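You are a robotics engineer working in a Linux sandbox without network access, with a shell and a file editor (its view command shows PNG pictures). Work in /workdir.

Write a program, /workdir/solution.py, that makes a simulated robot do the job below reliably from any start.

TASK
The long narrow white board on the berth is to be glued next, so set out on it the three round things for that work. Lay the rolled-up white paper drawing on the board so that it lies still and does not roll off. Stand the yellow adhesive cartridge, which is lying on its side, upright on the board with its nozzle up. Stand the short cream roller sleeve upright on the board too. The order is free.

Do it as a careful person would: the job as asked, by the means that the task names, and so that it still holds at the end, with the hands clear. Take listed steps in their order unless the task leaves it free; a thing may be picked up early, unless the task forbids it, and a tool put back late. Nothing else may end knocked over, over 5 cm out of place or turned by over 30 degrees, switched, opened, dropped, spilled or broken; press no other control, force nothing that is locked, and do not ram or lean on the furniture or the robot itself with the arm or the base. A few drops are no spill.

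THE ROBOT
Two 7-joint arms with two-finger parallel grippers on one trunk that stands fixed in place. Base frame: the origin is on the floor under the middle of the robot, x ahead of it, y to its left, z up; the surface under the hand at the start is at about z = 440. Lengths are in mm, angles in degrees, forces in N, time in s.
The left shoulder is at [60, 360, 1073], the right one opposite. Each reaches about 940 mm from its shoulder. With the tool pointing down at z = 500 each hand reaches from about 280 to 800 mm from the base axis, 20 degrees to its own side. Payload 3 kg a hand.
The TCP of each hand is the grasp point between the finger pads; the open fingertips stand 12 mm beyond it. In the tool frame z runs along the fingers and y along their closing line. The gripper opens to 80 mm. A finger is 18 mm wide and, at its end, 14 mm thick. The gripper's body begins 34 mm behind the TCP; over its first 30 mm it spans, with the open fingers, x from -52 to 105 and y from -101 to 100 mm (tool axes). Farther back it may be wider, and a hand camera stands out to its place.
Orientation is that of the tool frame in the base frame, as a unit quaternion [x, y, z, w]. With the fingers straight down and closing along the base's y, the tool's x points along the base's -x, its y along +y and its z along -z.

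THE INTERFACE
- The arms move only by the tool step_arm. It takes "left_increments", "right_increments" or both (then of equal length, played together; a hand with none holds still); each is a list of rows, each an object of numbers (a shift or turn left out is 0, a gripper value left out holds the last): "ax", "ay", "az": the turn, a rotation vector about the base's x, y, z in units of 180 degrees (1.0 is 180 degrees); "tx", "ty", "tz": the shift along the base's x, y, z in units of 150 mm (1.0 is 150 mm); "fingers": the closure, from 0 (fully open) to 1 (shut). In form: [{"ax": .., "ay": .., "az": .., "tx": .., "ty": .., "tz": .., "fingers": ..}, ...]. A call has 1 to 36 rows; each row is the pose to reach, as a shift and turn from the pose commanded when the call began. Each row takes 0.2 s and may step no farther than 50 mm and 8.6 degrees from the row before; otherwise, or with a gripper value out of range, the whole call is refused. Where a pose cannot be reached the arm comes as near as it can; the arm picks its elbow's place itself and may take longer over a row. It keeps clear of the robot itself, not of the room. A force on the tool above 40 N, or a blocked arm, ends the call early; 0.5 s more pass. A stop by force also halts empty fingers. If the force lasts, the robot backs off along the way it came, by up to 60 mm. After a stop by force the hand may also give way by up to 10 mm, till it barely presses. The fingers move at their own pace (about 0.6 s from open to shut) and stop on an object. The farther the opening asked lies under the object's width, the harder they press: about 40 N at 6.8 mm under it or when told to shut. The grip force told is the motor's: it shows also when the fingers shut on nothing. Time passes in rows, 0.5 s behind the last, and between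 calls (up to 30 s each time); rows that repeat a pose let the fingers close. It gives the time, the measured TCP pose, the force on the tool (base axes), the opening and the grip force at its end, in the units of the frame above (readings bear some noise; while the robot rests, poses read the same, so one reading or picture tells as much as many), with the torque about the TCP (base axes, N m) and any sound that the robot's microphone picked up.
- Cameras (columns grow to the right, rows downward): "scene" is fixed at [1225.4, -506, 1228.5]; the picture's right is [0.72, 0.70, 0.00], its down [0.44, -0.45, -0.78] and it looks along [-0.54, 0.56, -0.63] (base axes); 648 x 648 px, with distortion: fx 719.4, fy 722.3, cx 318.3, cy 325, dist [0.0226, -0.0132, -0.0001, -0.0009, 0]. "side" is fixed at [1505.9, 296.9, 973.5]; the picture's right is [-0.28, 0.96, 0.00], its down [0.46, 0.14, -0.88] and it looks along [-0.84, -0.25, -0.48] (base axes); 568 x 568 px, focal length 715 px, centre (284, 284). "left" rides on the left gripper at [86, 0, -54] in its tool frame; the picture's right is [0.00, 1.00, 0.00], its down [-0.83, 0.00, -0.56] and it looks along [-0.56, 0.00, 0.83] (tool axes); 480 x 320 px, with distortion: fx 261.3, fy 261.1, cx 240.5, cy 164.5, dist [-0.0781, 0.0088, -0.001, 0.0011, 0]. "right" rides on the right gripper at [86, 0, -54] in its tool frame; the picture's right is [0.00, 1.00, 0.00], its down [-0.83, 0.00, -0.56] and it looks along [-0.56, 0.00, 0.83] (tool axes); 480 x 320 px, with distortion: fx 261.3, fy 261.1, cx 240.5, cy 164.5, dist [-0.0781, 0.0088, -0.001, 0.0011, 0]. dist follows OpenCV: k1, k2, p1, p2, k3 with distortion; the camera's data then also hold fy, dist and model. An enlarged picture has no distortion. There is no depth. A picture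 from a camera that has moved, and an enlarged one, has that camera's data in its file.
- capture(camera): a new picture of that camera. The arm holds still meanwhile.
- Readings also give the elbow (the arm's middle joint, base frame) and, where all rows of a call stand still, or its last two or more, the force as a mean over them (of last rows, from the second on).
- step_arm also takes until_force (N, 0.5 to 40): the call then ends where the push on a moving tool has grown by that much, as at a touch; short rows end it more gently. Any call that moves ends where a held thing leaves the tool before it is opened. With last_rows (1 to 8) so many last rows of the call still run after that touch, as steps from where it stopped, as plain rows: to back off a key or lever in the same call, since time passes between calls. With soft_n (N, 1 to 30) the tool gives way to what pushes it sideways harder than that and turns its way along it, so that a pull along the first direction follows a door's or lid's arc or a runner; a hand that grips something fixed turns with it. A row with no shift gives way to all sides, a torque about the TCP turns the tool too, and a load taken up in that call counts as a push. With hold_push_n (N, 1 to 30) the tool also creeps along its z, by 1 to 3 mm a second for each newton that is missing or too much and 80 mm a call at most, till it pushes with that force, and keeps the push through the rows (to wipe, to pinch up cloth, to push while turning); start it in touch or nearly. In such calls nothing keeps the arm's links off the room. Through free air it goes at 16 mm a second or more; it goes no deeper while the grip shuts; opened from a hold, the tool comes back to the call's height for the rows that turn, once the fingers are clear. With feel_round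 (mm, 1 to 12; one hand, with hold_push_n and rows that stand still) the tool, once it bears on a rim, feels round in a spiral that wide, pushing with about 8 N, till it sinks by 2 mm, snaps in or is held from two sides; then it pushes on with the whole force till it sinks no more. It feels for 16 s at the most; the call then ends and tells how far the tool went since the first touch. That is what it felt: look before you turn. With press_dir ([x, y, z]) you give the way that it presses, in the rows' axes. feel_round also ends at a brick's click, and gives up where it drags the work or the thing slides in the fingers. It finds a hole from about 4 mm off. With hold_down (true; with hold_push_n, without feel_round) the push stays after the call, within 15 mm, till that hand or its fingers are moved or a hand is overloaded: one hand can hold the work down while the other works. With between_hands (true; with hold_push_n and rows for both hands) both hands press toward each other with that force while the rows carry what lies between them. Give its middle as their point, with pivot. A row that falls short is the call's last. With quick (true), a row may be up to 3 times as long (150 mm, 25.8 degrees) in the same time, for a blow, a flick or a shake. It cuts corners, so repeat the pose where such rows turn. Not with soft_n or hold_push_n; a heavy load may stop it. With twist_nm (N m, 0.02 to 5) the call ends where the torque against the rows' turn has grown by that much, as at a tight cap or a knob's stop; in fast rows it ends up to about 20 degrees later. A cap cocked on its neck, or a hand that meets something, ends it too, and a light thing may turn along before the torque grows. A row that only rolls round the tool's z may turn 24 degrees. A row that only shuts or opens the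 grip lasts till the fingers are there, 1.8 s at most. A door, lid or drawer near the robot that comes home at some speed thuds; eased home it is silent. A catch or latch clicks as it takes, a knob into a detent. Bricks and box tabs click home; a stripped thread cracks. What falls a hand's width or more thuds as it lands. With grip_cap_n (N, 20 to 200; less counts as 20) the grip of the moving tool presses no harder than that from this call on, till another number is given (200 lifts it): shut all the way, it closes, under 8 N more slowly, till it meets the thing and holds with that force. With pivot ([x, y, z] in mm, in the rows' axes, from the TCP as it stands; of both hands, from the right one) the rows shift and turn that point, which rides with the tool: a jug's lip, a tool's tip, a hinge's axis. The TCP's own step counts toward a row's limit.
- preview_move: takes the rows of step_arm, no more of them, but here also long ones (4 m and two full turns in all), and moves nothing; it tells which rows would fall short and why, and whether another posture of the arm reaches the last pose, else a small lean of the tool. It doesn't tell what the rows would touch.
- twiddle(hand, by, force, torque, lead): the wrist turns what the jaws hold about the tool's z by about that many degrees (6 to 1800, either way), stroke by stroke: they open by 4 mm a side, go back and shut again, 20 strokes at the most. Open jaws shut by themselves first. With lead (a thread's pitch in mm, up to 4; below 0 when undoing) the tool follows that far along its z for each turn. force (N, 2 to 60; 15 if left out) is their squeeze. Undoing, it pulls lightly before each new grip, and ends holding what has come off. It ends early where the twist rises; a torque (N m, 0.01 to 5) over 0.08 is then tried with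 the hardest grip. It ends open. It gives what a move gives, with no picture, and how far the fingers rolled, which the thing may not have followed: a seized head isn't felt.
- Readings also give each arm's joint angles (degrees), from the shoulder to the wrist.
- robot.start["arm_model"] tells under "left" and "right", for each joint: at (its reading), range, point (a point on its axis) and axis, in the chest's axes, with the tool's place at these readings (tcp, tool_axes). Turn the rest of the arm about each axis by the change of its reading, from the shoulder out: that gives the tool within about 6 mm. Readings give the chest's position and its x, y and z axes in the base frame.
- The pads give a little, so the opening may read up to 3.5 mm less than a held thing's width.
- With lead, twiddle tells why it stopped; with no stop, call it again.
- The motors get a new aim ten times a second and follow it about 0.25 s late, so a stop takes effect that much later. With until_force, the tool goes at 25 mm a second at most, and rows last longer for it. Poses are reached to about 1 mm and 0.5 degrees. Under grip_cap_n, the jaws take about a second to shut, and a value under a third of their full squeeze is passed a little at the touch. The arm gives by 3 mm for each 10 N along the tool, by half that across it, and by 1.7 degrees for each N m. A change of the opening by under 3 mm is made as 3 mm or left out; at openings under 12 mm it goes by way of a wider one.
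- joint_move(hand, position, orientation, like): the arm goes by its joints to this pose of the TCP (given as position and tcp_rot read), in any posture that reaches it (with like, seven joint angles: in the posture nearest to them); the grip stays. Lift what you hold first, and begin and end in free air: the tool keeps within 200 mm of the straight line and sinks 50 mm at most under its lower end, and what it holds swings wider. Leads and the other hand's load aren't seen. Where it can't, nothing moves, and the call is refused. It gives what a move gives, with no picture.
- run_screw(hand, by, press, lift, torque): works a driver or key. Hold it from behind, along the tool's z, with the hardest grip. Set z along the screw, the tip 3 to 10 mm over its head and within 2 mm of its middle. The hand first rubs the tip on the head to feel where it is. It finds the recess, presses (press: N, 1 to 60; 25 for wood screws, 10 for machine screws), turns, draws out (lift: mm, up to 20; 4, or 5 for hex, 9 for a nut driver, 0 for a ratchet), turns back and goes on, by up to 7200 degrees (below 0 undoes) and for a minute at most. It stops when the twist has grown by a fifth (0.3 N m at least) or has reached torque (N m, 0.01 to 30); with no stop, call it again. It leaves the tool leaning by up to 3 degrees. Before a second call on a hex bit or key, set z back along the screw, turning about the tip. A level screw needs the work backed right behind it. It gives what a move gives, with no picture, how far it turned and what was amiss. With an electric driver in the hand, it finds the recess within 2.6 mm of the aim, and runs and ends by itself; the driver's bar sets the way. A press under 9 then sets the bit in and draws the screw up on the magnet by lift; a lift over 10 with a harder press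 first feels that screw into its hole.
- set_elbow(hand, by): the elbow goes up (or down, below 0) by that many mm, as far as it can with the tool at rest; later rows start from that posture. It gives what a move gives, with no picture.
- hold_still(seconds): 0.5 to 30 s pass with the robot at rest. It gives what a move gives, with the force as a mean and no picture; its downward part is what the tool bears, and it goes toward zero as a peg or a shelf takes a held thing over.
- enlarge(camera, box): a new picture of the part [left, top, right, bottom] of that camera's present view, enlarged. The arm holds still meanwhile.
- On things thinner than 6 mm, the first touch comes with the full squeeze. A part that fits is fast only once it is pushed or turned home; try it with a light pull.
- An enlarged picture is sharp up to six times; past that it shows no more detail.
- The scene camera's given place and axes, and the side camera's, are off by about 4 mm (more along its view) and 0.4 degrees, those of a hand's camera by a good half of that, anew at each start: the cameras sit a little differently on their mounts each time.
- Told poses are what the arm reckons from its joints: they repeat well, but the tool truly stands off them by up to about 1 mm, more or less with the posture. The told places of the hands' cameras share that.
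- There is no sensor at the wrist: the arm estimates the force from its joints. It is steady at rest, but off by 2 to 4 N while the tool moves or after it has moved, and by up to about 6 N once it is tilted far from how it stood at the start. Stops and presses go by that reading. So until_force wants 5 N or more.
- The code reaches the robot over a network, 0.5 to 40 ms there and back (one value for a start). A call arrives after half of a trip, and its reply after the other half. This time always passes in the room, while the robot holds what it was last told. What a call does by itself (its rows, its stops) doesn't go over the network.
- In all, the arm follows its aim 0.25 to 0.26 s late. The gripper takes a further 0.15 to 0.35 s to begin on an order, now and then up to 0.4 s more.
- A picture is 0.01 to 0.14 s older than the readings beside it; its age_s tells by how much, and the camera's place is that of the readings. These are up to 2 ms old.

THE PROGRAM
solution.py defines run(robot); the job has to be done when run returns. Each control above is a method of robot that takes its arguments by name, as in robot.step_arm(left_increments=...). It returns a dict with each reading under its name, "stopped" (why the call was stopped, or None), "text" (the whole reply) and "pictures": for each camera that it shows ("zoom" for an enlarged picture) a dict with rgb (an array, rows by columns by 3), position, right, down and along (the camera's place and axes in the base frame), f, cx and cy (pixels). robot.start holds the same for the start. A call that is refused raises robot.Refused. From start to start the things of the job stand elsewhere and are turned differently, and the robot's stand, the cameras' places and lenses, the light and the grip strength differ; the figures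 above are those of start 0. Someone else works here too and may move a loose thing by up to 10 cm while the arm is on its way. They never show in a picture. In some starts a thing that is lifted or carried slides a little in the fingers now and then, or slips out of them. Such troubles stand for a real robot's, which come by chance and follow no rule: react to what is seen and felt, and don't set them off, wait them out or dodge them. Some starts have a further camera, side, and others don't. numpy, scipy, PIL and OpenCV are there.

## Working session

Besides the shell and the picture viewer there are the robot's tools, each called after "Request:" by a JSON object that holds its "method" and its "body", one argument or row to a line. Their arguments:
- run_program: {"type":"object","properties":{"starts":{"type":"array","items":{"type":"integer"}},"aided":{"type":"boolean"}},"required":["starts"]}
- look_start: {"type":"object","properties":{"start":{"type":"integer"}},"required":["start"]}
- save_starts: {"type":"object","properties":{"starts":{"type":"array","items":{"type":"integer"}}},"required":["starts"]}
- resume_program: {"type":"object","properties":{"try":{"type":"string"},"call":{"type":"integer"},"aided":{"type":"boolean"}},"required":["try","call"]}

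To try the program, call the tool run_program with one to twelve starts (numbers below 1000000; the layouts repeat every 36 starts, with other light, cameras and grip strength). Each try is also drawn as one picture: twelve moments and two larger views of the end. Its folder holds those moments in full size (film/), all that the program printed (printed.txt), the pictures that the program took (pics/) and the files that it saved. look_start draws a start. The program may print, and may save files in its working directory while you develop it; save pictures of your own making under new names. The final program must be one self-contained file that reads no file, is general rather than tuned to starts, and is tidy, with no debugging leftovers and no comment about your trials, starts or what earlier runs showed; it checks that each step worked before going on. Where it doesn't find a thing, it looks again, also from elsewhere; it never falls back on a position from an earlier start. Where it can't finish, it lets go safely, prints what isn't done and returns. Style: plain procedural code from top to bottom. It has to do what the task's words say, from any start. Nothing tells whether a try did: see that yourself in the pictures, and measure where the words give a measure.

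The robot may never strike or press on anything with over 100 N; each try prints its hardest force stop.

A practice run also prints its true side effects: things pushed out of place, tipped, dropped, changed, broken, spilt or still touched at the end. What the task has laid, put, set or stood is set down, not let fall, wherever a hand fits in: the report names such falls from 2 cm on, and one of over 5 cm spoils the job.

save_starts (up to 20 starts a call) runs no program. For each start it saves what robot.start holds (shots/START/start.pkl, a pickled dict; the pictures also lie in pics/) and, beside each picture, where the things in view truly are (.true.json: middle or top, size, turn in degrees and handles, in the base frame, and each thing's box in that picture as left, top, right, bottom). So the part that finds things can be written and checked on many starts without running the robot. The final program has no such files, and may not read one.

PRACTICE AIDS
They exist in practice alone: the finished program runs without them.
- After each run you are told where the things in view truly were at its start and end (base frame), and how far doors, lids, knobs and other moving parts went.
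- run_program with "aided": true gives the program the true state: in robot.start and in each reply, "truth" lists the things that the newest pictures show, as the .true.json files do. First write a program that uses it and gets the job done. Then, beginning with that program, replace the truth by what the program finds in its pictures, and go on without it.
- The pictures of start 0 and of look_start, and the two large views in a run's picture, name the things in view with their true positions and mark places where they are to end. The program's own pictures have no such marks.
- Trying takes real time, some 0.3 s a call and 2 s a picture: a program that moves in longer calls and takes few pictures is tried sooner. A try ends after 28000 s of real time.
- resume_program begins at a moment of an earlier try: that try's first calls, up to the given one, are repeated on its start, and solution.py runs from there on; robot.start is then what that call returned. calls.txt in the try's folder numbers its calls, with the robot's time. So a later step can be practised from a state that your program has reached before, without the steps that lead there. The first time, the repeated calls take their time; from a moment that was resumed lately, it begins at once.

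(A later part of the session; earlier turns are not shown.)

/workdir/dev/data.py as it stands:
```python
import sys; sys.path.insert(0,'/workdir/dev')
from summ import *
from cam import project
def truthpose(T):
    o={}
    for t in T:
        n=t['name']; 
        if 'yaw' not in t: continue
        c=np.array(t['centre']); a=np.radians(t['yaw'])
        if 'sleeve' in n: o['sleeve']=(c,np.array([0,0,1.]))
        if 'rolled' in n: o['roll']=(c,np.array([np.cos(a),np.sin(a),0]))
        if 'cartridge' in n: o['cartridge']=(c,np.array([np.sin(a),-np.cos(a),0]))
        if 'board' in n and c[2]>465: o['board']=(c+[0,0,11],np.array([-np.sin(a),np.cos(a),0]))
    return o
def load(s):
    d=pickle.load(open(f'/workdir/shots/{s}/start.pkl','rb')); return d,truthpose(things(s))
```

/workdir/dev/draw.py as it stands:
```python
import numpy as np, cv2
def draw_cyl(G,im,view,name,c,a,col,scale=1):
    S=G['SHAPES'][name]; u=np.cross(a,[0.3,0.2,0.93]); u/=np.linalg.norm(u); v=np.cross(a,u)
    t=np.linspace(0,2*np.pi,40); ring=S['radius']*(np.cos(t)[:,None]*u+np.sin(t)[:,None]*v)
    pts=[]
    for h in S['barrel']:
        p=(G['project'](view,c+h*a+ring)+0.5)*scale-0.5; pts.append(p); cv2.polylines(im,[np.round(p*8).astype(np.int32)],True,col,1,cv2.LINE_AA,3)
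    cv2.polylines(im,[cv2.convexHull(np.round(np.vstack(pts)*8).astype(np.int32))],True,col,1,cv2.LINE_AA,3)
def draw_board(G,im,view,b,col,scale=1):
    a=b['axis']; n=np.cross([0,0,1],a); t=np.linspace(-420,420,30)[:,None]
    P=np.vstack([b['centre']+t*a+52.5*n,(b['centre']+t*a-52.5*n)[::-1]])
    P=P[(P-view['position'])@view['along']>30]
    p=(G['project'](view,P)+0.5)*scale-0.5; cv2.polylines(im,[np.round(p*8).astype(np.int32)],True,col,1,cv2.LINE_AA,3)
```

```bash
cd /workdir && cat src/a_base.py src/c_room.py
```

```text
"""Set out the paper roll, the roller sleeve and the adhesive cartridge on the white board.

The board, the things and what is in the way are found by fitting their shapes to the
pictures. Each pick and place is planned with a model of the arms, and each thing is set
down by touch and looked at afterwards. If the work light's cord is caught in the roll, it is
stripped off and pushed back to its place. Lengths are in mm, angles in radians unless named.
"""
import contextlib
import itertools

import cv2
import numpy as np
from scipy import ndimage
from scipy.spatial.transform import Rotation

HANDS = ('right', 'left')
UP = np.array([0.0, 0.0, 1.0])
BERTH_Z, RAIL_HEIGHT = 440.0, 60.0
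BOARD_LENGTH, BOARD_WIDTH, BOARD_THICKNESS = 840.0, 105.0, 22.0
BOARD_Z = BERTH_Z + 2 * BOARD_THICKNESS          # the board lies on a second one

# The things as cylinders, in the usual order of work: the lowest first, the tallest last.
# The cartridge's axis points to its nozzle, the roll's to the side of its rubber band.
SHAPES = {
    'roll': dict(radius=16.0, half=105.0, barrel=(-105.0, 105.0), band=22.0, stands=False),
    'sleeve': dict(radius=18.0, half=50.0, barrel=(-50.0, 50.0), stands=True),
    'cartridge': dict(radius=23.5, half=116.0, barrel=(-116.0, 98.0), band=(59.5, 89.0), stands=True),
}
SQUEEZE = dict(roll=20, sleeve=20, cartridge=40)                           # N
HELD_WIDTH = dict(roll=(25, 36), sleeve=(12, 39), cartridge=(41, 52))      # the sleeve is foam and flattens
HOLD_DOUBT = dict(roll=16.0, sleeve=22.0, cartridge=12.0)                  # how far off a held thing may hang


# ---------------------------------------------------------------- small helpers

def unit(v):
    return v / np.maximum(np.linalg.norm(v, axis=-1, keepdims=True), 1e-9)


def dot(a, b):
    return np.sum(a * b, axis=-1)


def ramp(x, zero, one):
    return np.clip((x - zero) / (one - zero), 0.0, 1.0)


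def lack(value, wanted):
    """Squared share by which a value stays under the wanted one."""
    return np.maximum(0.0, 1.0 - value / wanted) ** 2


def direction(yaw, pitch=0.0):
    yaw, pitch = np.broadcast_arrays(yaw, pitch)
    return np.stack([np.cos(yaw) * np.cos(pitch), np.sin(yaw) * np.cos(pitch), np.sin(pitch)], axis=-1)


def turn(vector):
    return Rotation.from_rotvec(vector).as_matrix()


def turn_between(start, end):
    return Rotation.from_matrix(end @ np.swapaxes(start, -1, -2)).as_rotvec()


def tool_frame(yaw_deg, lean_deg):
    """The tool pointing down, leaned toward its camera's side and then turned about the vertical."""
    return Rotation.from_euler('ZY', [yaw_deg, lean_deg], degrees=True).as_matrix() @ np.diag([-1.0, 1.0, -1.0])


def minimise(cost, guess, spread, rounds=8, count=120):
    """Cross-entropy search; cost takes many parameter rows at once."""
    random = np.random.default_rng(0)
    best = mean = np.array(guess, float)
    spread = np.array(spread, float)
    for _ in range(rounds):
        trials = np.vstack([best, mean, mean + spread * random.standard_normal((count, len(mean)))])
        values = cost(trials)
        elite = trials[np.argsort(values)[:count // 8]]
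        best, mean, spread = elite[0], elite.mean(axis=0), 0.3 * spread + 0.8 * elite.std(axis=0)
    return best, values.min()


# ---------------------------------------------------------------- model of the arms

# Balls (x, y, z, radius in the tool frame) that cover the gripper, its camera and the flange.
PALM_BALLS = np.array(
    [(x, y, -46, 12) for x in (-15, 15) for y in (-90, -60, -30, 0, 30, 60, 90)]
    + [(0, y, -75, 32) for y in (-70, -25, 25, 70)]
    + [(-36, 0, -52, 17), (86, 0, -54, 20), (55, 0, -82, 12), (-5, -50, -122, 35), (-5, 50, -122, 35),
       (0, 0, -128, 48), (0, 0, -170, 48), (0, 0, -215, 52)], float)


def finger_balls(opening):
    return np.array([(x, side * (opening / 2 + y), z, radius) for side in (-1, 1)
                     for x, y, z, radius in ((-3, 7, 5, 7), (3, 7, 5, 7), (0, 10, -11, 10), (0, 13, -26, 13))], float)


def read_arm(start, hand):
    model = start['arm_model'][hand]
    origin, axes = np.array(start['chest position']), np.array(start['chest axes'])
    return dict(hand=hand, at=np.radians(model['at']), range=np.radians(model['range']),
                point=origin + np.array(model['point']) @ axes, axis=unit(np.array(model['axis']) @ axes),
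                tcp=origin + np.array(model['tcp']) @ axes,
                tool=Rotation.from_matrix((np.array(model['tool_axes']) @ axes).T).as_matrix())


def forward(arm, joints):
    """Tool places, tool frames, joint points and joint axes for rows of joint angles."""
    frame, shift = np.eye(3)[None], np.zeros((len(joints), 3))
    points, axes = np.empty((2, len(joints), 7, 3))
    for i in range(7):
        points[:, i], axes[:, i] = frame @ arm['point'][i] + shift, frame @ arm['axis'][i]
        cross = np.cross(np.eye(3), arm['axis'][i])
        angle = (joints[:, i] - arm['at'][i])[:, None, None]
        frame = frame @ (np.eye(3) + np.sin(angle) * cross + (1 - np.cos(angle)) * (cross @ cross))
        shift = points[:, i] - frame @ arm['point'][i]
    return frame @ arm['tcp'] + shift, frame @ arm['tool'], points, axes


def joint_step(arm, joints, place, frame, wish=0.0):
    """The least joint motion toward the poses, as the robot makes it, plus what it can of a wished one."""
    tcp, tool, points, axes = forward(arm, joints)
    slopes = np.concatenate([np.cross(axes, tcp[:, None] - points) / 300, axes], axis=2)
    error = np.concatenate([(place - tcp) / 300, turn_between(tool, frame)], axis=1)
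    size = np.linalg.norm(error, axis=1, keepdims=True)
    wish = wish + np.zeros_like(joints)
    rest = error / np.maximum(1.0, size / 0.4) - np.einsum('nji,nj->ni', slopes, wish)
    square = np.swapaxes(slopes, 1, 2) @ slopes + (1e-4 + 0.05 * size[:, :, None] ** 2) * np.eye(6)
    return joints + wish + (slopes @ np.linalg.solve(square, rest[:, :, None]))[:, :, 0], 300 * size[:, 0]


def arm_balls(arm, joints):
    """Balls that cover wrist and forearm, for rows of joint angles."""
    _, _, points, axes = forward(arm, joints)
    elbow, wrist = points[:, 3], points[:, 5]
    centres = [wrist + 30 * axes[:, 5], wrist - 30 * axes[:, 5]]
    centres += [wrist + share * (elbow - wrist) for share in (0.2, 0.4, 0.6, 0.8, 1.0)]
    return np.stack(centres, axis=1), np.array([58.0, 58.0, 72.0, 66.0, 66.0, 66.0, 75.0])


def place_balls(balls, place, frame):
    return place[..., None, :] + balls[:, :3] @ np.swapaxes(frame, -1, -2)


def pose_of(job, hand):
    reading = job['reading']
    return np.array(reading[hand + '_position']), Rotation.from_quat(reading[hand + '_tcp_rot']).as_matrix()


def joints_of(job, hand):
    return np.radians(job['reading'][hand + '_joint angles'])


def opening_of(job, hand):
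    return job['reading'][hand + '_gripper_width']


def whole_arm_balls(job, hand):
    balls = np.vstack([PALM_BALLS, finger_balls(opening_of(job, hand))])
    centres, radii = arm_balls(job['arms'][hand], joints_of(job, hand)[None])
    return np.vstack([place_balls(balls, *pose_of(job, hand)), centres[0]]), np.r_[balls[:, 3], radii]


# ---------------------------------------------------------------- what is in the way

GRID_CORNER, GRID_STEP, GRID_SHAPE = np.array([50.0, -750.0, BERTH_Z + 4]), 10.0, (105, 175, 70)


def cord_map(view):
    """Two maps: nearness to a thin dark line, and whether such a line could be seen there."""
    light, free = view['maps'][..., 2], view['maps'][..., 3]
    behind = cv2.morphologyEx(light, cv2.MORPH_CLOSE, np.ones((15, 15)))
    line = (behind - light > 0.55) & (light < -0.8) & (view['maps'][..., 0] < 0.15) & (free > 0)
    line &= ~ndimage.binary_dilation(ndimage.binary_erosion(line, np.ones((8, 8))), np.ones((17, 17)))
    distance = cv2.distanceTransform((~line).astype(np.uint8), cv2.DIST_L2, 3)
    return np.dstack([1 / (1 + (distance / 7) ** 2), ramp(behind, -1.1, -0.4) * free]).astype(np.float32), line


def cord_points(rows, lengths):
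    """Points of cords that leave the berth at x, y toward a yaw and hang with a given radius of bend."""
    bend = np.abs(rows[:, 3:]) + 1e-3
    run, rise = bend * np.arcsinh(lengths / bend), np.hypot(bend, np.maximum(lengths, 0)) - bend
    foot = np.c_[rows[:, :2], np.full(len(rows), BERTH_Z + 3)]
    return foot[:, None] + run[..., None] * direction(rows[:, 2])[:, None] + rise[..., None] * UP


def trail_points(foot, yaw, rows, lengths):
    """Points of cords that lie on the berth, from a foot on. A row holds a turn and five shifts to the side."""
    aside = rows[:, 1:] @ np.array([np.interp(lengths, np.linspace(0, lengths[-1], 5), one) for one in np.eye(5)])
    way = direction(yaw + rows[:, :1])
    return foot + lengths[:, None] * way + aside[..., None] * np.cross(UP, way)


def find_cord(board, views):
    """Points along a cord that hangs down across the board and trails on over the berth; none if none shows."""
    maps, lines = zip(*[cord_map(view) for view in views])

    def agreement(points):
        near, seen = np.stack([sample(view, points, image) for view, image in zip(views, maps)], axis=1)
        return ((near * seen).sum(axis=0) / (seen.sum(axis=0) + 1.5)) ** 2

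    def cost(rows):
        points = cord_points(rows, np.linspace(0, 520, 27))
        along, across = on_board(board, points)
        crosses = (across[:, 0] * across[:, -1] < 0) & (np.abs(along).max(axis=1) < BOARD_LENGTH / 2)
        hanging = ramp(points[..., 2], BERTH_Z - 20, BERTH_Z + 50)
        return ramp(rows[:, 3], 240, 500) - crosses * (hanging * agreement(points)).mean(axis=1)

    feet = np.vstack([cast(view, np.argwhere(line)[::5, ::-1], BERTH_Z + 3) for view, line in zip(views, lines)
                      if line.any()] + [np.array([[500.0, 0.0, BERTH_Z]])])
    feet = np.unique(np.round(feet[in_workspace(feet), :2] / 16), axis=0) * 16
    feet = feet[np.argsort(-agreement(np.c_[feet, np.full(len(feet), BERTH_Z + 3)]))[:200]]
    rows = np.array([(*foot, yaw, bend) for foot in feet
                     for yaw in np.radians(np.arange(0, 360, 10)) for bend in (120, 200)])
    values, fits = np.concatenate([cost(part) for part in np.array_split(rows, 10)]), []
    for _ in range(8):
        best = rows[np.argmin(values)]
        fits.append(minimise(cost, best, [15, 15, 0.1, 30], rounds=10))
        values[(np.linalg.norm(rows[:, :2] - best[:2], axis=1) < 40) & (np.cos(rows[:, 2] - best[2]) > 0.95)] = 0
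    row, value = min(fits, key=lambda fit: fit[1])
    if value > -0.08:
        return np.zeros((0, 3))
    hanging = cord_points(row[None], np.arange(0, 1000, 5.0))[0]

    def trail_cost(rows):
        points = trail_points(hanging[0], row[2] + np.pi, rows, np.linspace(0, 480, 49))
        return (np.diff(rows[:, 1:], 2) ** 2).sum(axis=1) / 40000 - agreement(points).mean(axis=1)

    rows = np.array([[turned, shift, 0, 0, 0, 0]
                     for turned in np.radians(np.arange(-70, 71, 2)) for shift in (-15, 0, 15)])
    trail, _ = minimise(trail_cost, rows[np.argmin(trail_cost(rows))], [0.03] + [12] * 5, rounds=10)
    return np.vstack([trail_points(hanging[0], row[2] + np.pi, trail[None], np.arange(0, 481, 5.0))[0, ::-1], hanging])


def cord_crossing(job, centre, axis):
    """The point at which the cord on the berth may be caught in the roll, and its way there, from the plug; or None."""
    trail = job['cord'][job['cord'][:, 2] < BERTH_Z + 30] * [1, 1, 0] + centre[2] * UP
    gaps = thing_gap(dict(name='roll', centre=centre, axis=unit(axis * [1, 1, 0])), trail)
    if gaps.min(initial=np.inf) > 9:
        return None
    nearest, half = np.argmin(gaps), SHAPES['roll']['half']
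    before, after = trail[np.clip([nearest - 25, nearest + 15], 0, len(trail) - 1)]
    return centre + np.clip(dot(trail[nearest] - centre, axis), -half, half) * axis, unit(after - before)


def clutter_map(view):
    """Two maps: too dark or too coloured for the bare berth, and seen."""
    s = np.moveaxis(view['maps'], 2, 0)
    odd = np.maximum(ramp(s[2], -0.8, -1.2), ramp(np.maximum(np.abs(s[0]), np.abs(s[1])), 0.22, 0.35))
    return np.dstack([cv2.dilate(odd, np.ones((5, 5))), s[3] * (1 - is_yellow(s))]).astype(np.float32)


def in_rail(board, views, points):
    """Which points lie in or behind the low rail beyond the board's near end; it shows by the blue tape on its top."""
    def line(rows):
        normals = turn(rows[:, 1:] * UP) @ board['axis']
        return board['centre'] * [1, 1, 0] + (BERTH_Z + RAIL_HEIGHT) * UP - rows[:, :1] * normals, normals

    def cost(rows):
        middles, normals = (part[:, None] for part in line(rows))
        top = middles + np.linspace(-500, 500, 51)[:, None] * np.cross(UP, normals)
        tape, inside = (np.stack([sample(view, top + by * normals) for view in views], axis=1) for by in (-6, 6))
        trust = np.array([1.0 if view['camera'] in HANDS else 0.2 for view in views])
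        seen = tape[3] * inside[3] * trust[:, None, None]
        return -(seen * (is_blue(tape) - 0.7 * is_blue(inside))).sum(axis=(0, 2)) / (seen.sum(axis=(0, 2)) + 20)

    row, value = minimise(cost, [BOARD_LENGTH / 2 + 50, 0], [40, 0.1], count=200)
    middles, normals = line(row[None])
    return (dot(points - middles[0], normals[0]) < 0) & (points[..., 2] < BERTH_Z + RAIL_HEIGHT) & (value < -0.1)


def distance_grid(filled):
    if not filled.any():
        return np.full(GRID_SHAPE, 1000.0, np.float32)
    return (ndimage.distance_transform_edt(~filled) * GRID_STEP).astype(np.float32)


def map_room(job, views):
    """Distance grids for the hanging cord and for whatever no picture shows to be bare berth.

    A cord that is caught in the roll will sag and swing once it is freed, so it is given more room.
    Clutter is taken to reach 70 mm up. The side of the board from which nothing is fetched
    gets no close look, so the hands keep 130 mm above all of it.
    """
    job['cord'], roll = find_cord(job['board'], views), job['things'].get('roll')
    job['caught'] = bool(roll and cord_crossing(job, roll['centre'], roll['axis']))
    play = [sag * UP + swing * job['board']['axis'] for sag in range(0, 101, 10) for swing in range(0, 41, 10)]
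    cord = np.vstack([job['cord'] - shift for shift in play]) if job['caught'] else job['cord']
    cells = np.round((cord - GRID_CORNER) / GRID_STEP).astype(int)
    filled = np.zeros(GRID_SHAPE, bool)
    filled[tuple(cells[((cells >= 0) & (cells < GRID_SHAPE)).all(axis=1)].T)] = True
    job['cord grid'] = distance_grid(filled)

    points = GRID_CORNER + GRID_STEP * np.moveaxis(np.indices((*GRID_SHAPE[:2], 13), np.float32), 0, -1)
    odd, seen = np.stack([sample(view, points, clutter_map(view)) for view in views], axis=1)
    clutter = ((odd * seen).sum(axis=0) > 0.75 * seen.sum(axis=0)) & (seen.sum(axis=0) > 1.5)
    along, across = on_board(job['board'], points)
    clutter &= (np.abs(along) > BOARD_LENGTH / 2 + 10) | (np.abs(across) > BOARD_WIDTH / 2 + 30)
    clutter &= (points[..., 2] < BERTH_Z + 70) & ndimage.maximum_filter(clutter[..., :3].any(axis=2), 3)[..., None]
    for pose in job['things'].values():
        clutter &= thing_gap(pose, points) > 14
    clutter[..., 2:] &= ndimage.binary_opening(clutter, np.ones((2, 2, 3)))[..., 2:]
    job['side'] = np.sign(sum(on_board(job['board'], pose['centre'])[1] for pose in job['things'].values()))
    filled = np.zeros(GRID_SHAPE, bool)
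    filled[..., :13] = clutter | in_rail(job['board'], views, points) | (-job['side'] * across > BOARD_WIDTH / 2 + 68)
    job['clutter grid'] = distance_grid(filled)


def grid_gap(grid, points):
    cells = np.moveaxis((points - GRID_CORNER) / GRID_STEP, -1, 0)
    return ndimage.map_coordinates(grid, cells, order=1, mode='nearest') - 3


def box_gap(*beyond):
    """Distance to a box, from how far points lie beyond each pair of its faces."""
    return np.sqrt(sum(np.maximum(part, 0) ** 2 for part in beyond)) + np.minimum(np.maximum.reduce(beyond), 0)


def ground_gap(board, points):
    along, across = on_board(board, points)
    return np.minimum(points[..., 2] - BERTH_Z, box_gap(np.abs(along) - BOARD_LENGTH / 2,
                                                        np.abs(across) - BOARD_WIDTH / 2, points[..., 2] - BOARD_Z))


def thing_gap(pose, points):
    offset, shape = points - pose['centre'], SHAPES[pose['name']]
    along = dot(offset, pose['axis'])
    return box_gap(np.abs(along) - shape['half'],
                   np.sqrt(np.maximum(dot(offset, offset) - along ** 2, 0)) - shape['radius'])


def robot_gap(hand, points):
    """Distance to the other arm, which waits at its rest, and to the plate that the arms stand on."""
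    gap = box_gap(points[..., 0] - 170, np.abs(points[..., 1]) - 480, np.abs(points[..., 2] - 710) - 30)
    for height, radius in ((80, 110), (230, 80), (340, 80)):
        gap = np.minimum(gap, np.linalg.norm(points - REST[HANDS[hand == 'right']] - height * UP, axis=-1) - radius)
    return gap


def crowding(job, hand, centres, radii, skip=None):
    """A cost for sets of balls: 0 with room to spare, 1 to 5 at a touch. The thing named in skip is left out."""
    def worst(gaps, wanted):
        return lack((gaps - radii).min(axis=-1), wanted)

    cost = 2 * worst(grid_gap(job['cord grid'], centres), 35) + 1.5 * worst(grid_gap(job['clutter grid'], centres), 26)
    for name, pose in job['things'].items():
        if name != skip:
            gaps = thing_gap(pose, centres)
            cost += 3 * worst(gaps, 35) + 2 * worst(gaps, 14)
    return cost + 2 * worst(robot_gap(hand, centres), 40)
```

```bash
cd /workdir && cat src/b_see.py
```

```text
# ---------------------------------------------------------------- pictures

def project(view, points):
    """Pixels of points; those behind or far beside the camera fall outside the picture."""
    axes = np.array([view['right'], view['down'], view['along']], np.float32)
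    local = (points - view['position']).astype(np.float32) @ axes.T
    depth = np.maximum(local[..., 2], 1e-3)
    x, y = np.clip(local[..., 0] / depth, -9, 9), np.clip(local[..., 1] / depth, -9, 9)
    r = np.minimum(x * x + y * y, 2.0)
    k1, k2, p1, p2, k3 = (float(k) for k in view['dist'])
    gain = 1 + r * (k1 + r * (k2 + r * k3))
    return np.stack([view['f'] * (x * gain + 2 * p1 * x * y + p2 * (r + 2 * x * x)) + view['cx'],
                     view['fy'] * (y * gain + 2 * p2 * x * y + p1 * (r + 2 * y * y)) + view['cy']],
                    axis=-1).astype(np.float32)


def cast(view, pixels, height):
    """Where the rays through pixels meet a level plane (very far off if they miss it)."""
    matrix = np.array([[view['f'], 0, view['cx']], [0, view['fy'], view['cy']], [0, 0, 1]])
    flat = cv2.undistortPoints(np.array(pixels, float).reshape(-1, 1, 2), matrix, view['dist'])[:, 0]
    rays = view['along'] + flat[:, :1] * view['right'] + flat[:, 1:] * view['down']
    return view['position'] + rays * ((height - view['position'][2]) / np.minimum(rays[:, 2:], -1e-3))


def sample(view, points, image=None):
    """Values of a picture's maps at points, with the channels first."""
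    image = view['maps'] if image is None else image
    pixels = project(view, points).reshape(-1, 2)
    padded = np.vstack([pixels, np.zeros((-len(pixels) % 1024, 2), np.float32)]).reshape(-1, 1024, 2)
    values = cv2.remap(image, padded, None, cv2.INTER_LINEAR).reshape(padded.size // 2, -1)[:len(pixels)]
    return np.ascontiguousarray(values.T).reshape(-1, *points.shape[:-1])


def pixel_size(view, point):
    return max(dot(point - view['position'], view['along']), 40.0) / view['f']


def blank_balls(view, mask, centres, radii):
    for centre, radius, pixel in zip(centres, radii, project(view, centres)):
        depth = dot(centre - view['position'], view['along'])
        if depth > radius and np.linalg.norm(centre - view['position']) < 2 * depth:
            cv2.circle(mask, (int(pixel[0]), int(pixel[1])), int(1.15 * radius * view['f'] / depth) + 2, 0, -1)


def robot_free(job, view):
    """1 where the picture is not covered by the robot."""
    free = np.ones(view['rgb'].shape[:2], np.uint8)
    for hand in HANDS:
        if hand != view['camera']:
            blank_balls(view, free, *whole_arm_balls(job, hand))
            continue
        place, frame = pose_of(job, hand)
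        for side in (-1, 1):
            corners = np.array([(x, side * (opening_of(job, hand) / 2 + y), z) for x in (-11, 11) for y, z in
                                ((-2, 13), (17, 13), (-2, -12), (28, -22), (3, -36), (34, -36))])
            cv2.fillConvexPoly(free, cv2.convexHull(project(view, place + corners @ frame.T).astype(np.int32)), 0)
    return free


def make_view(job, camera, picture):
    """A picture with four maps: red over green, green over blue, lightness (all against the berth) and free."""
    view = {key: np.array(picture[key], float) for key in ('position', 'right', 'down', 'along')}
    view.update(camera=camera, rgb=picture['rgb'], f=float(picture['f']), fy=float(picture.get('fy', picture['f'])),
                cx=float(picture['cx']), cy=float(picture['cy']), slack=6.0 if camera in HANDS else 12.0,
                dist=np.zeros(5) if picture.get('dist') is None else np.array(picture['dist'], float))
    view['position'] += job['camera shifts'].get(camera, 0.0)
    rgb = view['rgb'].astype(np.float32)
    soft = np.log(cv2.GaussianBlur(rgb, (0, 0), 0.9) + 6)
    light = np.log(cv2.GaussianBlur(rgb.mean(axis=2), (0, 0), 0.6) + 6)
    maps = np.dstack([soft[..., 0] - soft[..., 1], soft[..., 1] - soft[..., 2], light, robot_free(job, view)])
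    plain = (np.abs(maps[..., :2]).max(axis=2) < 0.2) & (light > np.log(80)) & (maps[..., 3] > 0)
    maps[..., :2] *= 1 + 1.2 * ramp(np.exp(light) - 6, 185, 245)[..., None]        # bright colours come out paler
    burnt = ramp(rgb.min(axis=2), 240, 254)
    neutral = np.median(maps[plain & (burnt == 0)], axis=0) if (plain & (burnt == 0)).sum() > 500 else [0, 0, 5.1]
    maps[..., :2] -= (1 - burnt[..., None]) * neutral[:2]
    maps[..., 2] -= neutral[2]
    view['maps'] = maps.astype(np.float32)
    return view


def is_yellow(s):
    return ramp(s[1], 0.3, 0.6) * ramp(s[1] - s[0], 0.1, 0.35)


def is_red(s):
    return ramp(s[0], 0.3, 0.55) * ramp(s[0] - s[1], -0.1, 0.15)


def is_cream(s):
    return ramp(s[1], 0.05, 0.13) * ramp(s[1] - s[0], 0.02, 0.08) * ramp(s[1], 0.45, 0.33) * ramp(s[2], -1.8, -1.3)


def is_white(s):
    return ramp(np.hypot(s[0] + 0.02, s[1] + 0.01), 0.13, 0.05) * ramp(s[2], -1.5, -0.9)


def is_blue(s):
    return ramp(s[0], -0.25, -0.45) * ramp(s[1], -0.1, -0.25) * ramp(s[2], -1.9, -1.4)


def is_brown(s):
    return ramp(s[0], 0.06, 0.15) * ramp(s[1], 0.01, 0.08) * ramp(s[0], 0.5, 0.35) * ramp(s[1], 0.45, 0.3)


def contrast(inner, outer):
    step = np.sqrt(((inner[0] + inner[1] - outer[0] - outer[1]) / 0.1) ** 2 + ((inner[2] - outer[2]) / 0.12) ** 2)
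    return step ** 2 / (1 + step ** 2)


# ---------------------------------------------------------------- how well a shape fits the pictures

def across_edge(view, points, tangents, centres, reach):
    """Samples inside and outside a convex outline, at mixed distances so that the fit peaks smoothly."""
    out = unit(np.cross(tangents, points - view['position']))
    mixed = reach * np.sqrt(0.1 + 0.9 * (np.arange(points.shape[1]) * 0.382 % 1))
    out *= (np.sign(dot(out, points - centres[:, None])) * mixed)[..., None]
    inner, outer = sample(view, points - out), sample(view, points + out)
    return inner, outer, inner[3] * outer[3]


def seen_barrels(view, centres, axes, radius):
    """Cylinders as a camera sees them. Angles round them count from the side that faces the camera.

    It gives the camera's height along them and distance from them, the angle at which its sight grazes them,
    and two functions: the outward direction at an angle, and the point of the skin at a height and an angle.
    """
    height = dot(view['position'] - centres, axes)[:, None]
    beside = view['position'] - centres - height * axes
    distance, facing = np.linalg.norm(beside, axis=1, keepdims=True), unit(beside)[:, None]
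    sideways = np.cross(axes[:, None], facing)

    def radial(angle):
        return np.cos(angle)[..., None] * facing + np.sin(angle)[..., None] * sideways

    def skin(along, angle):
        along, angle = np.broadcast_arrays(along, angle)
        return centres[:, None] + along[..., None] * axes[:, None] + radius * radial(angle)

    return height, distance, np.arccos(np.minimum(radius / distance, 0.99)), radial, skin


def held_match(view, centres, axes, reach):
    """Agreement of poses of the cartridge with a picture from close by, in which its rims mirror the room."""
    *_, graze, _, skin = seen_barrels(view, centres, axes, SHAPES['cartridge']['radius'] - 0.3)
    rims = skin(np.tile(np.linspace(-10, 100, 30), 2), graze * np.repeat([-1, 1], 30))
    inner, outer, seen = across_edge(view, rims, axes[:, None], centres, reach)
    step = sum(((inner[i] - outer[i]) / scale) ** 2 for i, scale in enumerate((0.15, 0.15, 0.3)))
    outline = step / (1 + step) * (1 - np.maximum(is_yellow(outer), is_red(outer)))
    steps, around = reach * np.tile([1.0, 2.0, 0.7, 1.5], 2), graze * np.linspace(-0.6, 0.6, 8)
    red, yellow = (sample(view, skin(SHAPES['cartridge']['band'][0] + way * steps, around)) for way in (1, -1))
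    band = ramp(red[0] - red[1] - yellow[0] + yellow[1], 0.1, 0.5) * red[3] * yellow[3]
    return 0.6 * (outline * seen).sum(axis=1) / (seen.sum(axis=1) + 4) + 0.4 * band.mean(axis=1)


def cylinder_clues(view, name, centres, axes, reach):
    """For many poses of a thing: a list of (share, agreement from 0 to 1, seen from 0 to 1)."""
    shape, axis = SHAPES[name], axes[:, None]
    radius, low, high = shape['radius'] - 1.2, shape['barrel'][0] + 1.2, shape['barrel'][1] - 1.2    # blur slims it
    height, distance, graze, radial, skin = seen_barrels(view, centres, axes, radius)

    def flanks(stations):
        angles = graze * np.repeat([-1, 1], len(stations))
        return across_edge(view, skin(np.tile(stations, 2), angles), axis, centres, reach)

    stations = np.linspace(low + 6, high - 6, 16)
    sides = flanks(stations)
    fan, ends_at = np.tile(np.linspace(-0.75, 0.75, 8), 2), np.repeat([low, high], 8)
    faces_us = (height - ends_at) * np.sign(ends_at) > 0
    angles = np.where(faces_us, np.pi + fan * (np.pi - graze), fan * graze)
    ends = across_edge(view, skin(ends_at, angles), radial(angles + np.pi / 2), centres, reach)
    body = sample(view, skin(np.repeat(stations[::3], 3), graze * np.tile([-0.5, 0.0, 0.5], 6)))
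    around = graze * np.array([-0.55, -0.2, 0.2, 0.55])

    if name == 'sleeve':
        end = centres[:, None] + np.sign(height)[..., None] * high * axis
        bore = sample(view, end + np.linspace(-0.6, 0.6, 7)[:, None] * radius * radial(np.pi / 2))
        shows = ramp((np.abs(height) - high) / distance, 0.2, 0.5)
        hole = ramp(bore[2].max(axis=1) - bore[2][:, 1:-1].min(axis=1), 0.15, 0.6)[:, None]
        clues = [(share, ramp(is_cream(inner) - is_cream(outer), 0.0, 0.7), seen)
                 for share, (inner, outer, seen) in ((0.4, sides), (0.3, ends))]
        return clues + [(0.15, is_cream(body), body[3]), (0.15, hole, shows * bore[3].min(axis=1, keepdims=True))]
    if name == 'cartridge':
        def side_on(along):                      # the glossy barrel pales where it is seen along its length
            return ramp(np.arctan2(distance, np.abs(height - along)), 0.45, 0.8)

        clues = [(share, np.maximum(is_yellow(inner), is_red(inner)) * (1 - is_yellow(outer)), seen * shows)
                 for share, (inner, outer, seen), shows in ((0.45, sides, side_on(np.tile(stations, 2))),
                                                            (0.1, ends, side_on(ends_at)),
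                                                            (0.9, ends, faces_us * (1 - side_on(ends_at))))]
        clues.append((0.2, np.maximum(is_yellow(body), is_red(body)), body[3] * side_on(np.repeat(stations[::3], 3))))
        for share, edge, way in ((0.2, shape['band'][0], 1), (0.05, shape['band'][1], -1)):
            steps = way * min(reach, 9) * np.array([0.5, 1.0, 0.35, 0.75])
            red, yellow = sample(view, skin(edge + steps, around)), sample(view, skin(edge - steps, around))
            clues.append((share, is_red(red) * is_yellow(yellow), red[3] * yellow[3] * side_on(edge)))
        return clues
    beyond = flanks(np.array([low - 32, low - 24, low - 16, high + 16, high + 24, high + 32]))
    clues = [(0.45, is_white(sides[0]) * contrast(*sides[:2]), sides[2]), (0.1, contrast(*ends[:2]), ends[2]),
             (0.1, 1 - contrast(*beyond[:2]), beyond[2]), (0.08, is_white(body), body[3])]
    shifts = np.r_[-reach - 6, reach + 6, np.arange(-(reach // 4), reach // 4 + 1) * 3]
    band = np.stack([sample(view, skin(shape['band'] + shift, around)) for shift in shifts], axis=1)
    warmth = band[0] + band[1]
    stripe = ramp(warmth[2:].max(axis=0) - warmth[:2].max(axis=0), 0.03, 0.22)
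    return clues + [(0.27, stripe * is_white(band[:, 0]) * is_white(band[:, 1]), band[3].min(axis=0))]


def board_clues(view, centres, axes, reach):
    """The same for poses of the board: a white top with edges all round and brown sawn sides."""
    along, across = axes[:, None], np.cross(UP, axes)[:, None]
    clues = []
    for share, tangent, normal, length, width, count in ((0.33, along, across, BOARD_LENGTH, BOARD_WIDTH, 20),
                                                         (0.07, across, along, BOARD_WIDTH, BOARD_LENGTH, 4)):
        stations = ((np.arange(count) + 0.5) / count - 0.5)[:, None] * length
        for out in (normal, -normal):
            edge = centres[:, None] + stations * tangent + out * width / 2
            inner, outer, seen = across_edge(view, edge, tangent, centres, reach)
            shows = ramp(dot(unit(view['position'] - edge), out), 0.05, 0.2)
            side = sample(view, edge - UP * BOARD_THICKNESS / 2)
            agreement = contrast(inner, outer) * (1 - shows * (1 - 0.5 * is_brown(side) - 0.5 * is_brown(outer)))
            clues.append((share, is_white(inner) * agreement, seen))
    top = sample(view, centres[:, None] + np.linspace(-0.45, 0.45, 15)[:, None] * BOARD_LENGTH * along)
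    return clues + [(0.2, is_white(top) * ramp(top[2], -1.3, -0.3), top[3])]


def match(views, name, centres, axes, fine=None, prior=0.28):
    """Agreement of poses with the pictures, from 0 to 1; it tends to the prior where little is seen.

    Edges may be off by each camera's slack, or by about as many mm as fine says.
    """
    total, weight = np.zeros((2, len(centres)))
    for view in views:
        size = pixel_size(view, centres.mean(axis=0))
        reach = max(2.5 * size, fine) if fine else view['slack']
        clues = (board_clues(view, centres, axes, reach) if name == 'board'
                 else cylinder_clues(view, name, centres, axes, reach))
        trust = 1.0 if view['camera'] in HANDS else 0.6
        for share, agreement, seen in clues:
            total += trust * share * (agreement * seen).mean(axis=1)
            weight += trust * share * seen.mean(axis=1)
    return (total + 0.18 * prior) / (weight + 0.18)


# ---------------------------------------------------------------- finding the board and the things

SURE = 0.56                                      # a match above this is taken as a sighting


def in_workspace(points):
    return (points[:, 0] > 0) & (np.hypot(points[:, 0], points[:, 1]) < 1150)


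def on_board(board, points):
    """Points along and across the board, from its middle."""
    offset = points - board['centre']
    return dot(offset, board['axis']), dot(offset, np.cross(UP, board['axis']))


def support_height(board, points):
    along, across = on_board(board, points)
    return np.where((np.abs(along) < BOARD_LENGTH / 2) & (np.abs(across) < BOARD_WIDTH / 2), BOARD_Z, BERTH_Z)


def poses_from(job, name, standing, rows):
    """Poses at rest for rows of x, y, yaw and pitch; the board's axis points away from the robot."""
    centres = np.c_[rows[:, :2], np.full(len(rows), BOARD_Z)]
    if name == 'board':
        axes = direction(rows[:, 2])
        return centres, axes * np.where(dot(axes, centres) < 0, -1, 1)[:, None]
    shape = SHAPES[name]
    if standing:
        centres[:, 2] = support_height(job['board'], centres) + shape['half']
        return centres, np.tile(UP, (len(rows), 1))
    axes = direction(rows[:, 2], rows[:, 3])
    offsets = np.linspace(*shape['barrel'], 15)[:, None] * axes[:, None]
    ground = support_height(job['board'], centres[:, None] + offsets)
    centres[:, 2] = (ground - offsets[..., 2]).max(axis=1) + shape['radius'] * np.cos(rows[:, 3])
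    return centres, axes


def resting_pose(job, name, standing, row):
    centres, axes = poses_from(job, name, standing, row[None])
    return dict(name=name, standing=standing, row=row, centre=centres[0], axis=axes[0], lost=False)


def end_for_end(row):
    return row * [1, 1, 1, -1] + [0, 0, np.pi, 0]


def refine(job, views, name, standing, row, fine=None):
    """The best pose at rest near a guess."""
    def cost(rows):
        slant = 0.25 * np.abs(rows[:, 3]) if name == 'roll' else 0.6 * np.abs(rows[:, 3])
        return slant - match(views, name, *poses_from(job, name, standing, rows), fine)

    spread = np.array([12, 12, 0.02, 0] if name == 'board' else [8, 8, 0, 0] if standing else [8, 8, 0.1, 0.06])
    row, _ = minimise(cost, row, spread * (0.35 if fine else 1.0), rounds=8 if fine else 6, count=100)
    pose = resting_pose(job, name, standing, row)
    return dict(pose, match=match(views, name, pose['centre'][None], pose['axis'][None])[0])


def board_guesses(view):
    """Rows for the board beside each long border between white and brown."""
    maps = np.moveaxis(view['maps'], 2, 0)
    brown = (is_brown(maps) > 0.5).astype(np.uint8)
    border = (cv2.dilate(brown, np.ones((3, 3))) > brown) & (maps[3] > 0) & (maps[2] > -0.8)
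    lines = cv2.HoughLinesP(border.astype(np.uint8), 1, np.pi / 360, 35, minLineLength=60, maxLineGap=12)
    rows = []
    for line in [] if lines is None else lines[:40]:
        ends = cast(view, line.reshape(2, 2), BOARD_Z)
        if in_workspace(ends).any():
            axis = unit(ends[1] - ends[0])
            away = np.cross(UP, axis) * np.sign(dot(np.cross(UP, axis), ends[0] - view['position']))
            rows += [np.r_[(ends.mean(axis=0) + away * BOARD_WIDTH / 2 + axis * slide)[:2],
                           np.arctan2(axis[1], axis[0]), 0.0] for slide in range(-300, 301, 100)]
    return [(False, row) for row in rows if in_workspace(row[None])[0]]


def thing_guesses(view, name):
    """Rows for a thing, lying and standing, at each patch of its colour (the roll: of its rubber band)."""
    maps, shape = np.moveaxis(view['maps'], 2, 0), SHAPES[name]
    middle = cast(view, [view['cx'], view['cy']], BERTH_Z)[0]
    size = min(pixel_size(view, middle), 2.5)
    if name == 'roll':
        warmth, box = maps[0] + maps[1], np.ones((int(14 / size) | 1,) * 2)
        around = cv2.morphologyEx(warmth, cv2.MORPH_OPEN, box)
        mask = (warmth - around > 0.1) & (np.abs(around + 0.04) < 0.1) & (maps[2] > -1.4) & (maps[0] > 0.04)
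        limits = (25, 700)
    else:
        colour = is_yellow(maps) if name == 'cartridge' else is_cream(maps)
        mask = cv2.morphologyEx((colour > 0.5).astype(np.uint8), cv2.MORPH_OPEN, np.ones((int(8 / size) | 1,) * 2)) > 0
        limits = (600, 40000) if name == 'cartridge' else (200, 12000)
    _, _, stats, middles = cv2.connectedComponentsWithStats((mask & (maps[3] > 0)).astype(np.uint8))
    guesses = []
    for index in 1 + np.argsort(-stats[1:, 4])[:40]:
        for ground in (BERTH_Z, BOARD_Z):
            spot = cast(view, middles[index], ground + shape['radius'] * (1.7 if name == 'roll' else 1.0))
            if not (in_workspace(spot)[0] and limits[0] < stats[index, 4] * pixel_size(view, spot[0]) ** 2 < limits[1]):
                continue
            slides = dict(roll=[-22], sleeve=[0], cartridge=[-20, 25, 65])[name]
            guesses += [(False, np.r_[(spot[0] + slide * direction(yaw))[:2], yaw, 0.0])
                        for yaw in np.radians(np.arange(0, 360, 10)) for slide in slides]
            if shape['stands']:
                guesses += [(True, np.r_[cast(view, middles[index], ground + share * shape['half'])[0, :2], 0.0, 0.0])
                            for share in (0.5, 0.75, 1.0, 1.25, 1.5)]
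    return guesses


def slide_board(views, board):
    """The board's row, slid along itself until sharp cross edges lie at its ends and none between them."""
    step, half = 4.0, int(BOARD_LENGTH / 8)
    stations = np.arange(-2 * half, 2 * half + 1) * step
    lanes = np.linspace(-0.35, 0.35, 5)[:, None, None] * BOARD_WIDTH * np.cross(UP, board['axis'])
    points = board['centre'] + stations[:, None] * board['axis'] + lanes
    value = np.zeros(2 * half + 1)
    for view in views:
        ahead, behind = sample(view, points + step * board['axis']), sample(view, points - step * board['axis'])
        edge = np.sort(contrast(ahead, behind) * ahead[3] * behind[3], axis=0)[1] ** 2
        ends = ndimage.gaussian_filter1d(ndimage.maximum_filter1d(edge, 3), view['slack'] / 8)
        inside = np.convolve(edge, np.ones(2 * half - 9), 'same')[half:-half]
        value += ends[:2 * half + 1] + ends[2 * half:] - 0.2 * inside
    return board['row'] + np.r_[stations[half + np.argmax(value)] * board['axis'][:2], 0, 0]


def search(job, views, name):
    """The likely poses of the board or of a thing anywhere in these pictures."""
    guesses = [guess for view in views
               for guess in (board_guesses(view) if name == 'board' else thing_guesses(view, name))]
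    found = []
    for standing in (False, True):
        rows = np.array([row for stands, row in guesses if stands == standing]).reshape(-1, 4)
        if len(rows):
            values = match(views, name, *poses_from(job, name, standing, rows))
            for _ in range(2 if standing else 4):
                best = rows[np.argmax(values)]
                if values.max() > 0.2:
                    pose = refine(job, views, name, standing, best)
                    found.append(refine(job, views, name, False, slide_board(views, pose), 3.0)
                                 if name == 'board' else pose)
                alike = (np.linalg.norm(rows[:, :2] - best[:2], axis=1) < 30) & (np.cos(rows[:, 2] - best[2]) > 0.9)
                values[alike] = -1
    return found


def camera_shift(job, view):
    """By how much a fixed camera must sit aside, for its picture to agree with what is known."""
    across = np.array([view['right'], view['down']])

    def cost(rows):
        shifts = rows @ across
        values = [match([view], pose['name'], pose['centre'] - shifts, np.tile(pose['axis'], (len(rows), 1)), 5.0)
                  for pose in [job['board'], *job['things'].values()]]
        return 0.004 * np.linalg.norm(rows, axis=1) - sum(values)

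    return minimise(cost, [0, 0], [12, 12], rounds=6)[0] @ across
```

```bash
cd /workdir && python3 dev/lg.py 039_start387:28,29,32 039_start395:34,35,38 039_start394:28,29,32; cat dev/lg.py; cat dev/hook.py
```

```text
import sys,pickle,glob,json,time,re; sys.path.insert(0,'/workdir/dev')
import os; os.chdir('/workdir')
exec(''.join(open(f).read() for f in sorted(glob.glob('/workdir/src/*.py'))))
import draw
from data import load,S as SHOTS
def getrun(r):
    p=sorted(glob.glob(f'/workdir/runs/{r}*' if '_' in str(r) else f'/workdir/runs/*_start{r}'))[-1]
    if '_' in str(r) and os.path.isdir(f'/workdir/runs/{r}'): p=f'/workdir/runs/{r}'
    L=pickle.load(open(p+'/log.pkl','rb')); L['path']=p; L['s']=int(re.findall(r'start(\d+)',p)[0])
    L['arms']={h:read_arm(L['start'],h) for h in HANDS}; return L
def getview(L,i):
    v=L['views'][i]; pic=dict(v['picture']); pic['rgb']=cv2.imdecode(pic['rgb'],1)
    w=make_view(dict(reading=v['reading'],arms=L['arms'],held=v['held'],**{'camera shifts':v.get('shifts',{})}),v['camera'],pic); w['id']=i; return w
def getjob(L,e,i=None):
    i=e['views'][0] if i is None else i
    b=e['board']; b=b and dict(b,axis=b['axis']*np.sign(b['axis']@b['centre']))
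    return dict(reading=L['views'][i]['reading'],arms=L['arms'],board=b,things=dict(e['things']),held=e['held'],prospects={})
def truth(L): return load(L['s']%36)[1]
def overlay(L,i,e,job=None):
    v=getview(L,i); im=v['rgb'].copy(); G=globals()
    if e.get('board'): draw.draw_board(G,im,v,e['board'],(0,200,255))
    for p in e['things'].values(): draw.draw_cyl(G,im,v,p['name'],p['centre'],p['axis'],(255,0,0))
    if e.get('held') and e.get('hand'):
        p,F=pose_of(dict(reading=L['views'][i]['reading']),e['hand']); h=e['held']; draw.draw_cyl(G,im,v,h['name'],p+F@h['centre'],F@h['axis'],(0,255,0))
    if e.get('cord') is not None and len(e['cord']):
        for p in project(v,e['cord'][::4]): cv2.circle(im,(int(p[0]),int(p[1])),1,(255,0,255),-1)
    cv2.putText(im,f"{L['s']}:{i} {e['kind']}",(5,20),0,0.6,(255,0,0),2)
    return im
def sheet(ims,name='out/a.png',cols=3,w=480,h=320):
    out=[]
    for im in ims:
        k=min(w/im.shape[1],h/im.shape[0]); r=cv2.resize(im,None,fx=k,fy=k,interpolation=cv2.INTER_AREA); c=np.zeros((h,w,3),np.uint8); c[:r.shape[0],:r.shape[1]]=r[:h,:w]; out.append(c)
    while len(out)%cols: out.append(out[0]*0)
    cv2.imwrite(name,np.vstack([np.hstack(out[i:i+cols]) for i in range(0,len(out),cols)])[...,::-1])
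if __name__=='__main__':
    ims=[]
    for arg in sys.argv[1:]:
        r,ids=arg.split(':'); L=getrun(r)
        for i in map(int,ids.split(',')):
            es=[e for e in L['events'] if i in e['views']]
            ims.append(overlay(L,i,es[-1] if es else dict(kind='',things={})))
    sheet(ims)


# ======================= development hook (not part of the final program)
import pickle as _pk, time as _tm
_LOG = dict(views=[], events=[])
_T0 = _tm.time(); _LAST = []
def _r(x, n=0):
    return np.round(np.asarray(x, float), n).tolist() if n else np.round(np.asarray(x, float)).astype(int).tolist()
def _ps(p):
    if not p: return str(p)
    return f"{p['name']}{'^' if p.get('standing') else '_'} {_r(p['centre'])} ax{_r(p['axis'],2)} m{p.get('match',0):.2f}"
def _say(job, *a):
    print(f"[{job['reading']['t']:.0f}|{_tm.time()-_T0:.0f}]", *a)
def _wrap(name, after):
    f = globals()[name]
    def g(*a, **k):
        r = f(*a, **k); after(r, *a, **k); return r
    globals()[name] = g
def _mv(v, job, camera, picture):
    v['id'] = len(_LOG['views']); _LAST[:] = [v]
    rd = {k: x for k, x in job['reading'].items() if k not in ('pictures', 'text', 'truth')}
    _LOG['views'].append(dict(camera=camera, picture=dict(picture), reading=rd, held=job['held'], shifts=dict(job['camera shifts']), truth=job.get('truth')))
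def _ids(views): return [v['id'] for v in views]
def _ev(kind, job, **k):
    _LOG['events'].append(dict(kind=kind, t=job['reading']['t'], board=job.get('board'), things=dict(job['things']), held=job['held'], cord=job.get('cord'), **k))
def _loc(r, job, name, views):
    _say(job, 'locate', name, _ids(views), _ps(r), '' if r or name not in job['things'] else 'LOST' if job['things'][name]['lost'] else 'kept'); _ev('locate', job, name=name, views=_ids(views), result=r)
def _stock(r, job, views):
    _say(job, 'stock', r, _ps(job.get('board')))
def _room(r, job, views):
    _say(job, 'cord', _r(job['cord'][[0, 97, 157]]) if len(job['cord']) else None, {k: _r(v) for k, v in job['camera shifts'].items()}); _ev('stock', job, views=_ids(views))
def _fh(r, job, hand):
    if job['held']['name'] != 'cartridge': return
    _c, _a = held_pose(job, hand); r = held_match(_LAST[0], _c[None], _a[None], 1.0)[0]
    views = [dict(id=len(_LOG['views']) - 1)]
    h = job['held']; _say(job, 'hold', _ids(views), f'm{r:.2f}', _r(h['centre'], 1), 'ang %.1f' % np.degrees(np.arctan2(h['axis'][0], h['axis'][2]))); _ev('hold', job, hand=hand, views=_ids(views))
def _send(r, job, hand, places, frames, opening=None, **o):
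    d = job['reading']; p, F = pose_of(job, hand)
    _say(job, ' send', hand[0], len(places), _r(p), 'z', _r(F[:, 2], 1), 'e%.0f' % np.linalg.norm(p - places[-1]), 'q', _r(d[hand + '_joint angles']), 'w', d[hand + '_gripper_width'], 'g', round(d[hand + '_grip_force']), 'F', _r(d[hand + '_contact_force']), (d['stopped'] or '')[:90], *[(k, v) for k, v in d.items() if ('sound' in k or 'heard' in k) and v])
def _gs(r, job, name):
    _say(job, 'grasps', name, [(g['hand'][0], float(round(g['cost'], 2)), _r(g['hold']['centre']), _r(g['frame'][:, 2], 1), _r(g['frame'][:, 0], 1)) for g in r[:2]])
def _pl(r, job, hand):
    _say(job, 'placings', [(float(round(g['cost'], 2)), _r(on_board(job['board'], g['centre'])[0]), _r(g['frame'][:, 2], 1), _r(g['frame'][:, 0], 1)) for g in r[:2]])
def _rt(r, job, goal):
    hand, place = goal['hand'], goal['place'] + goal['hover']
    _say(job, ' route', hand[0], _r(place), 'cost %.2f' % r[2], 'top', _r(r[0][:, 2].max()))
for _n, _f in (('shed_cord', lambda r, job, *a: _say(job, 'shed', r, _r(a[1]), _r(a[2], 2))), ('nudge', lambda r, job, *a: _say(job, 'nudged')), ('locate_board', lambda r, job, *a: r and _say(job, 'BOARD', _ps(job['board']))), ('make_view', _mv), ('locate', _loc), ('take_stock', _stock), ('map_room', _room), ('fit_hold', _fh), ('send', _send), ('choose_grasps', _gs), ('choose_placings', _pl), ('plan_route', _rt)):
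    _wrap(_n, _f)
_run = run
def run(robot):
    import traceback
    _LOG['start'] = {k: v for k, v in robot.start.items() if k != 'pictures'}
    try:
        _run(robot)
    except Exception:
        traceback.print_exc(file=__import__('sys').stdout)
    finally:
        for v in _LOG['views']:
            v['picture']['rgb'] = cv2.imencode('.png', np.ascontiguousarray(v['picture']['rgb']))[1]
        _pk.dump(_LOG, open('log.pkl', 'wb'))
        print(' ' * 3000)
```

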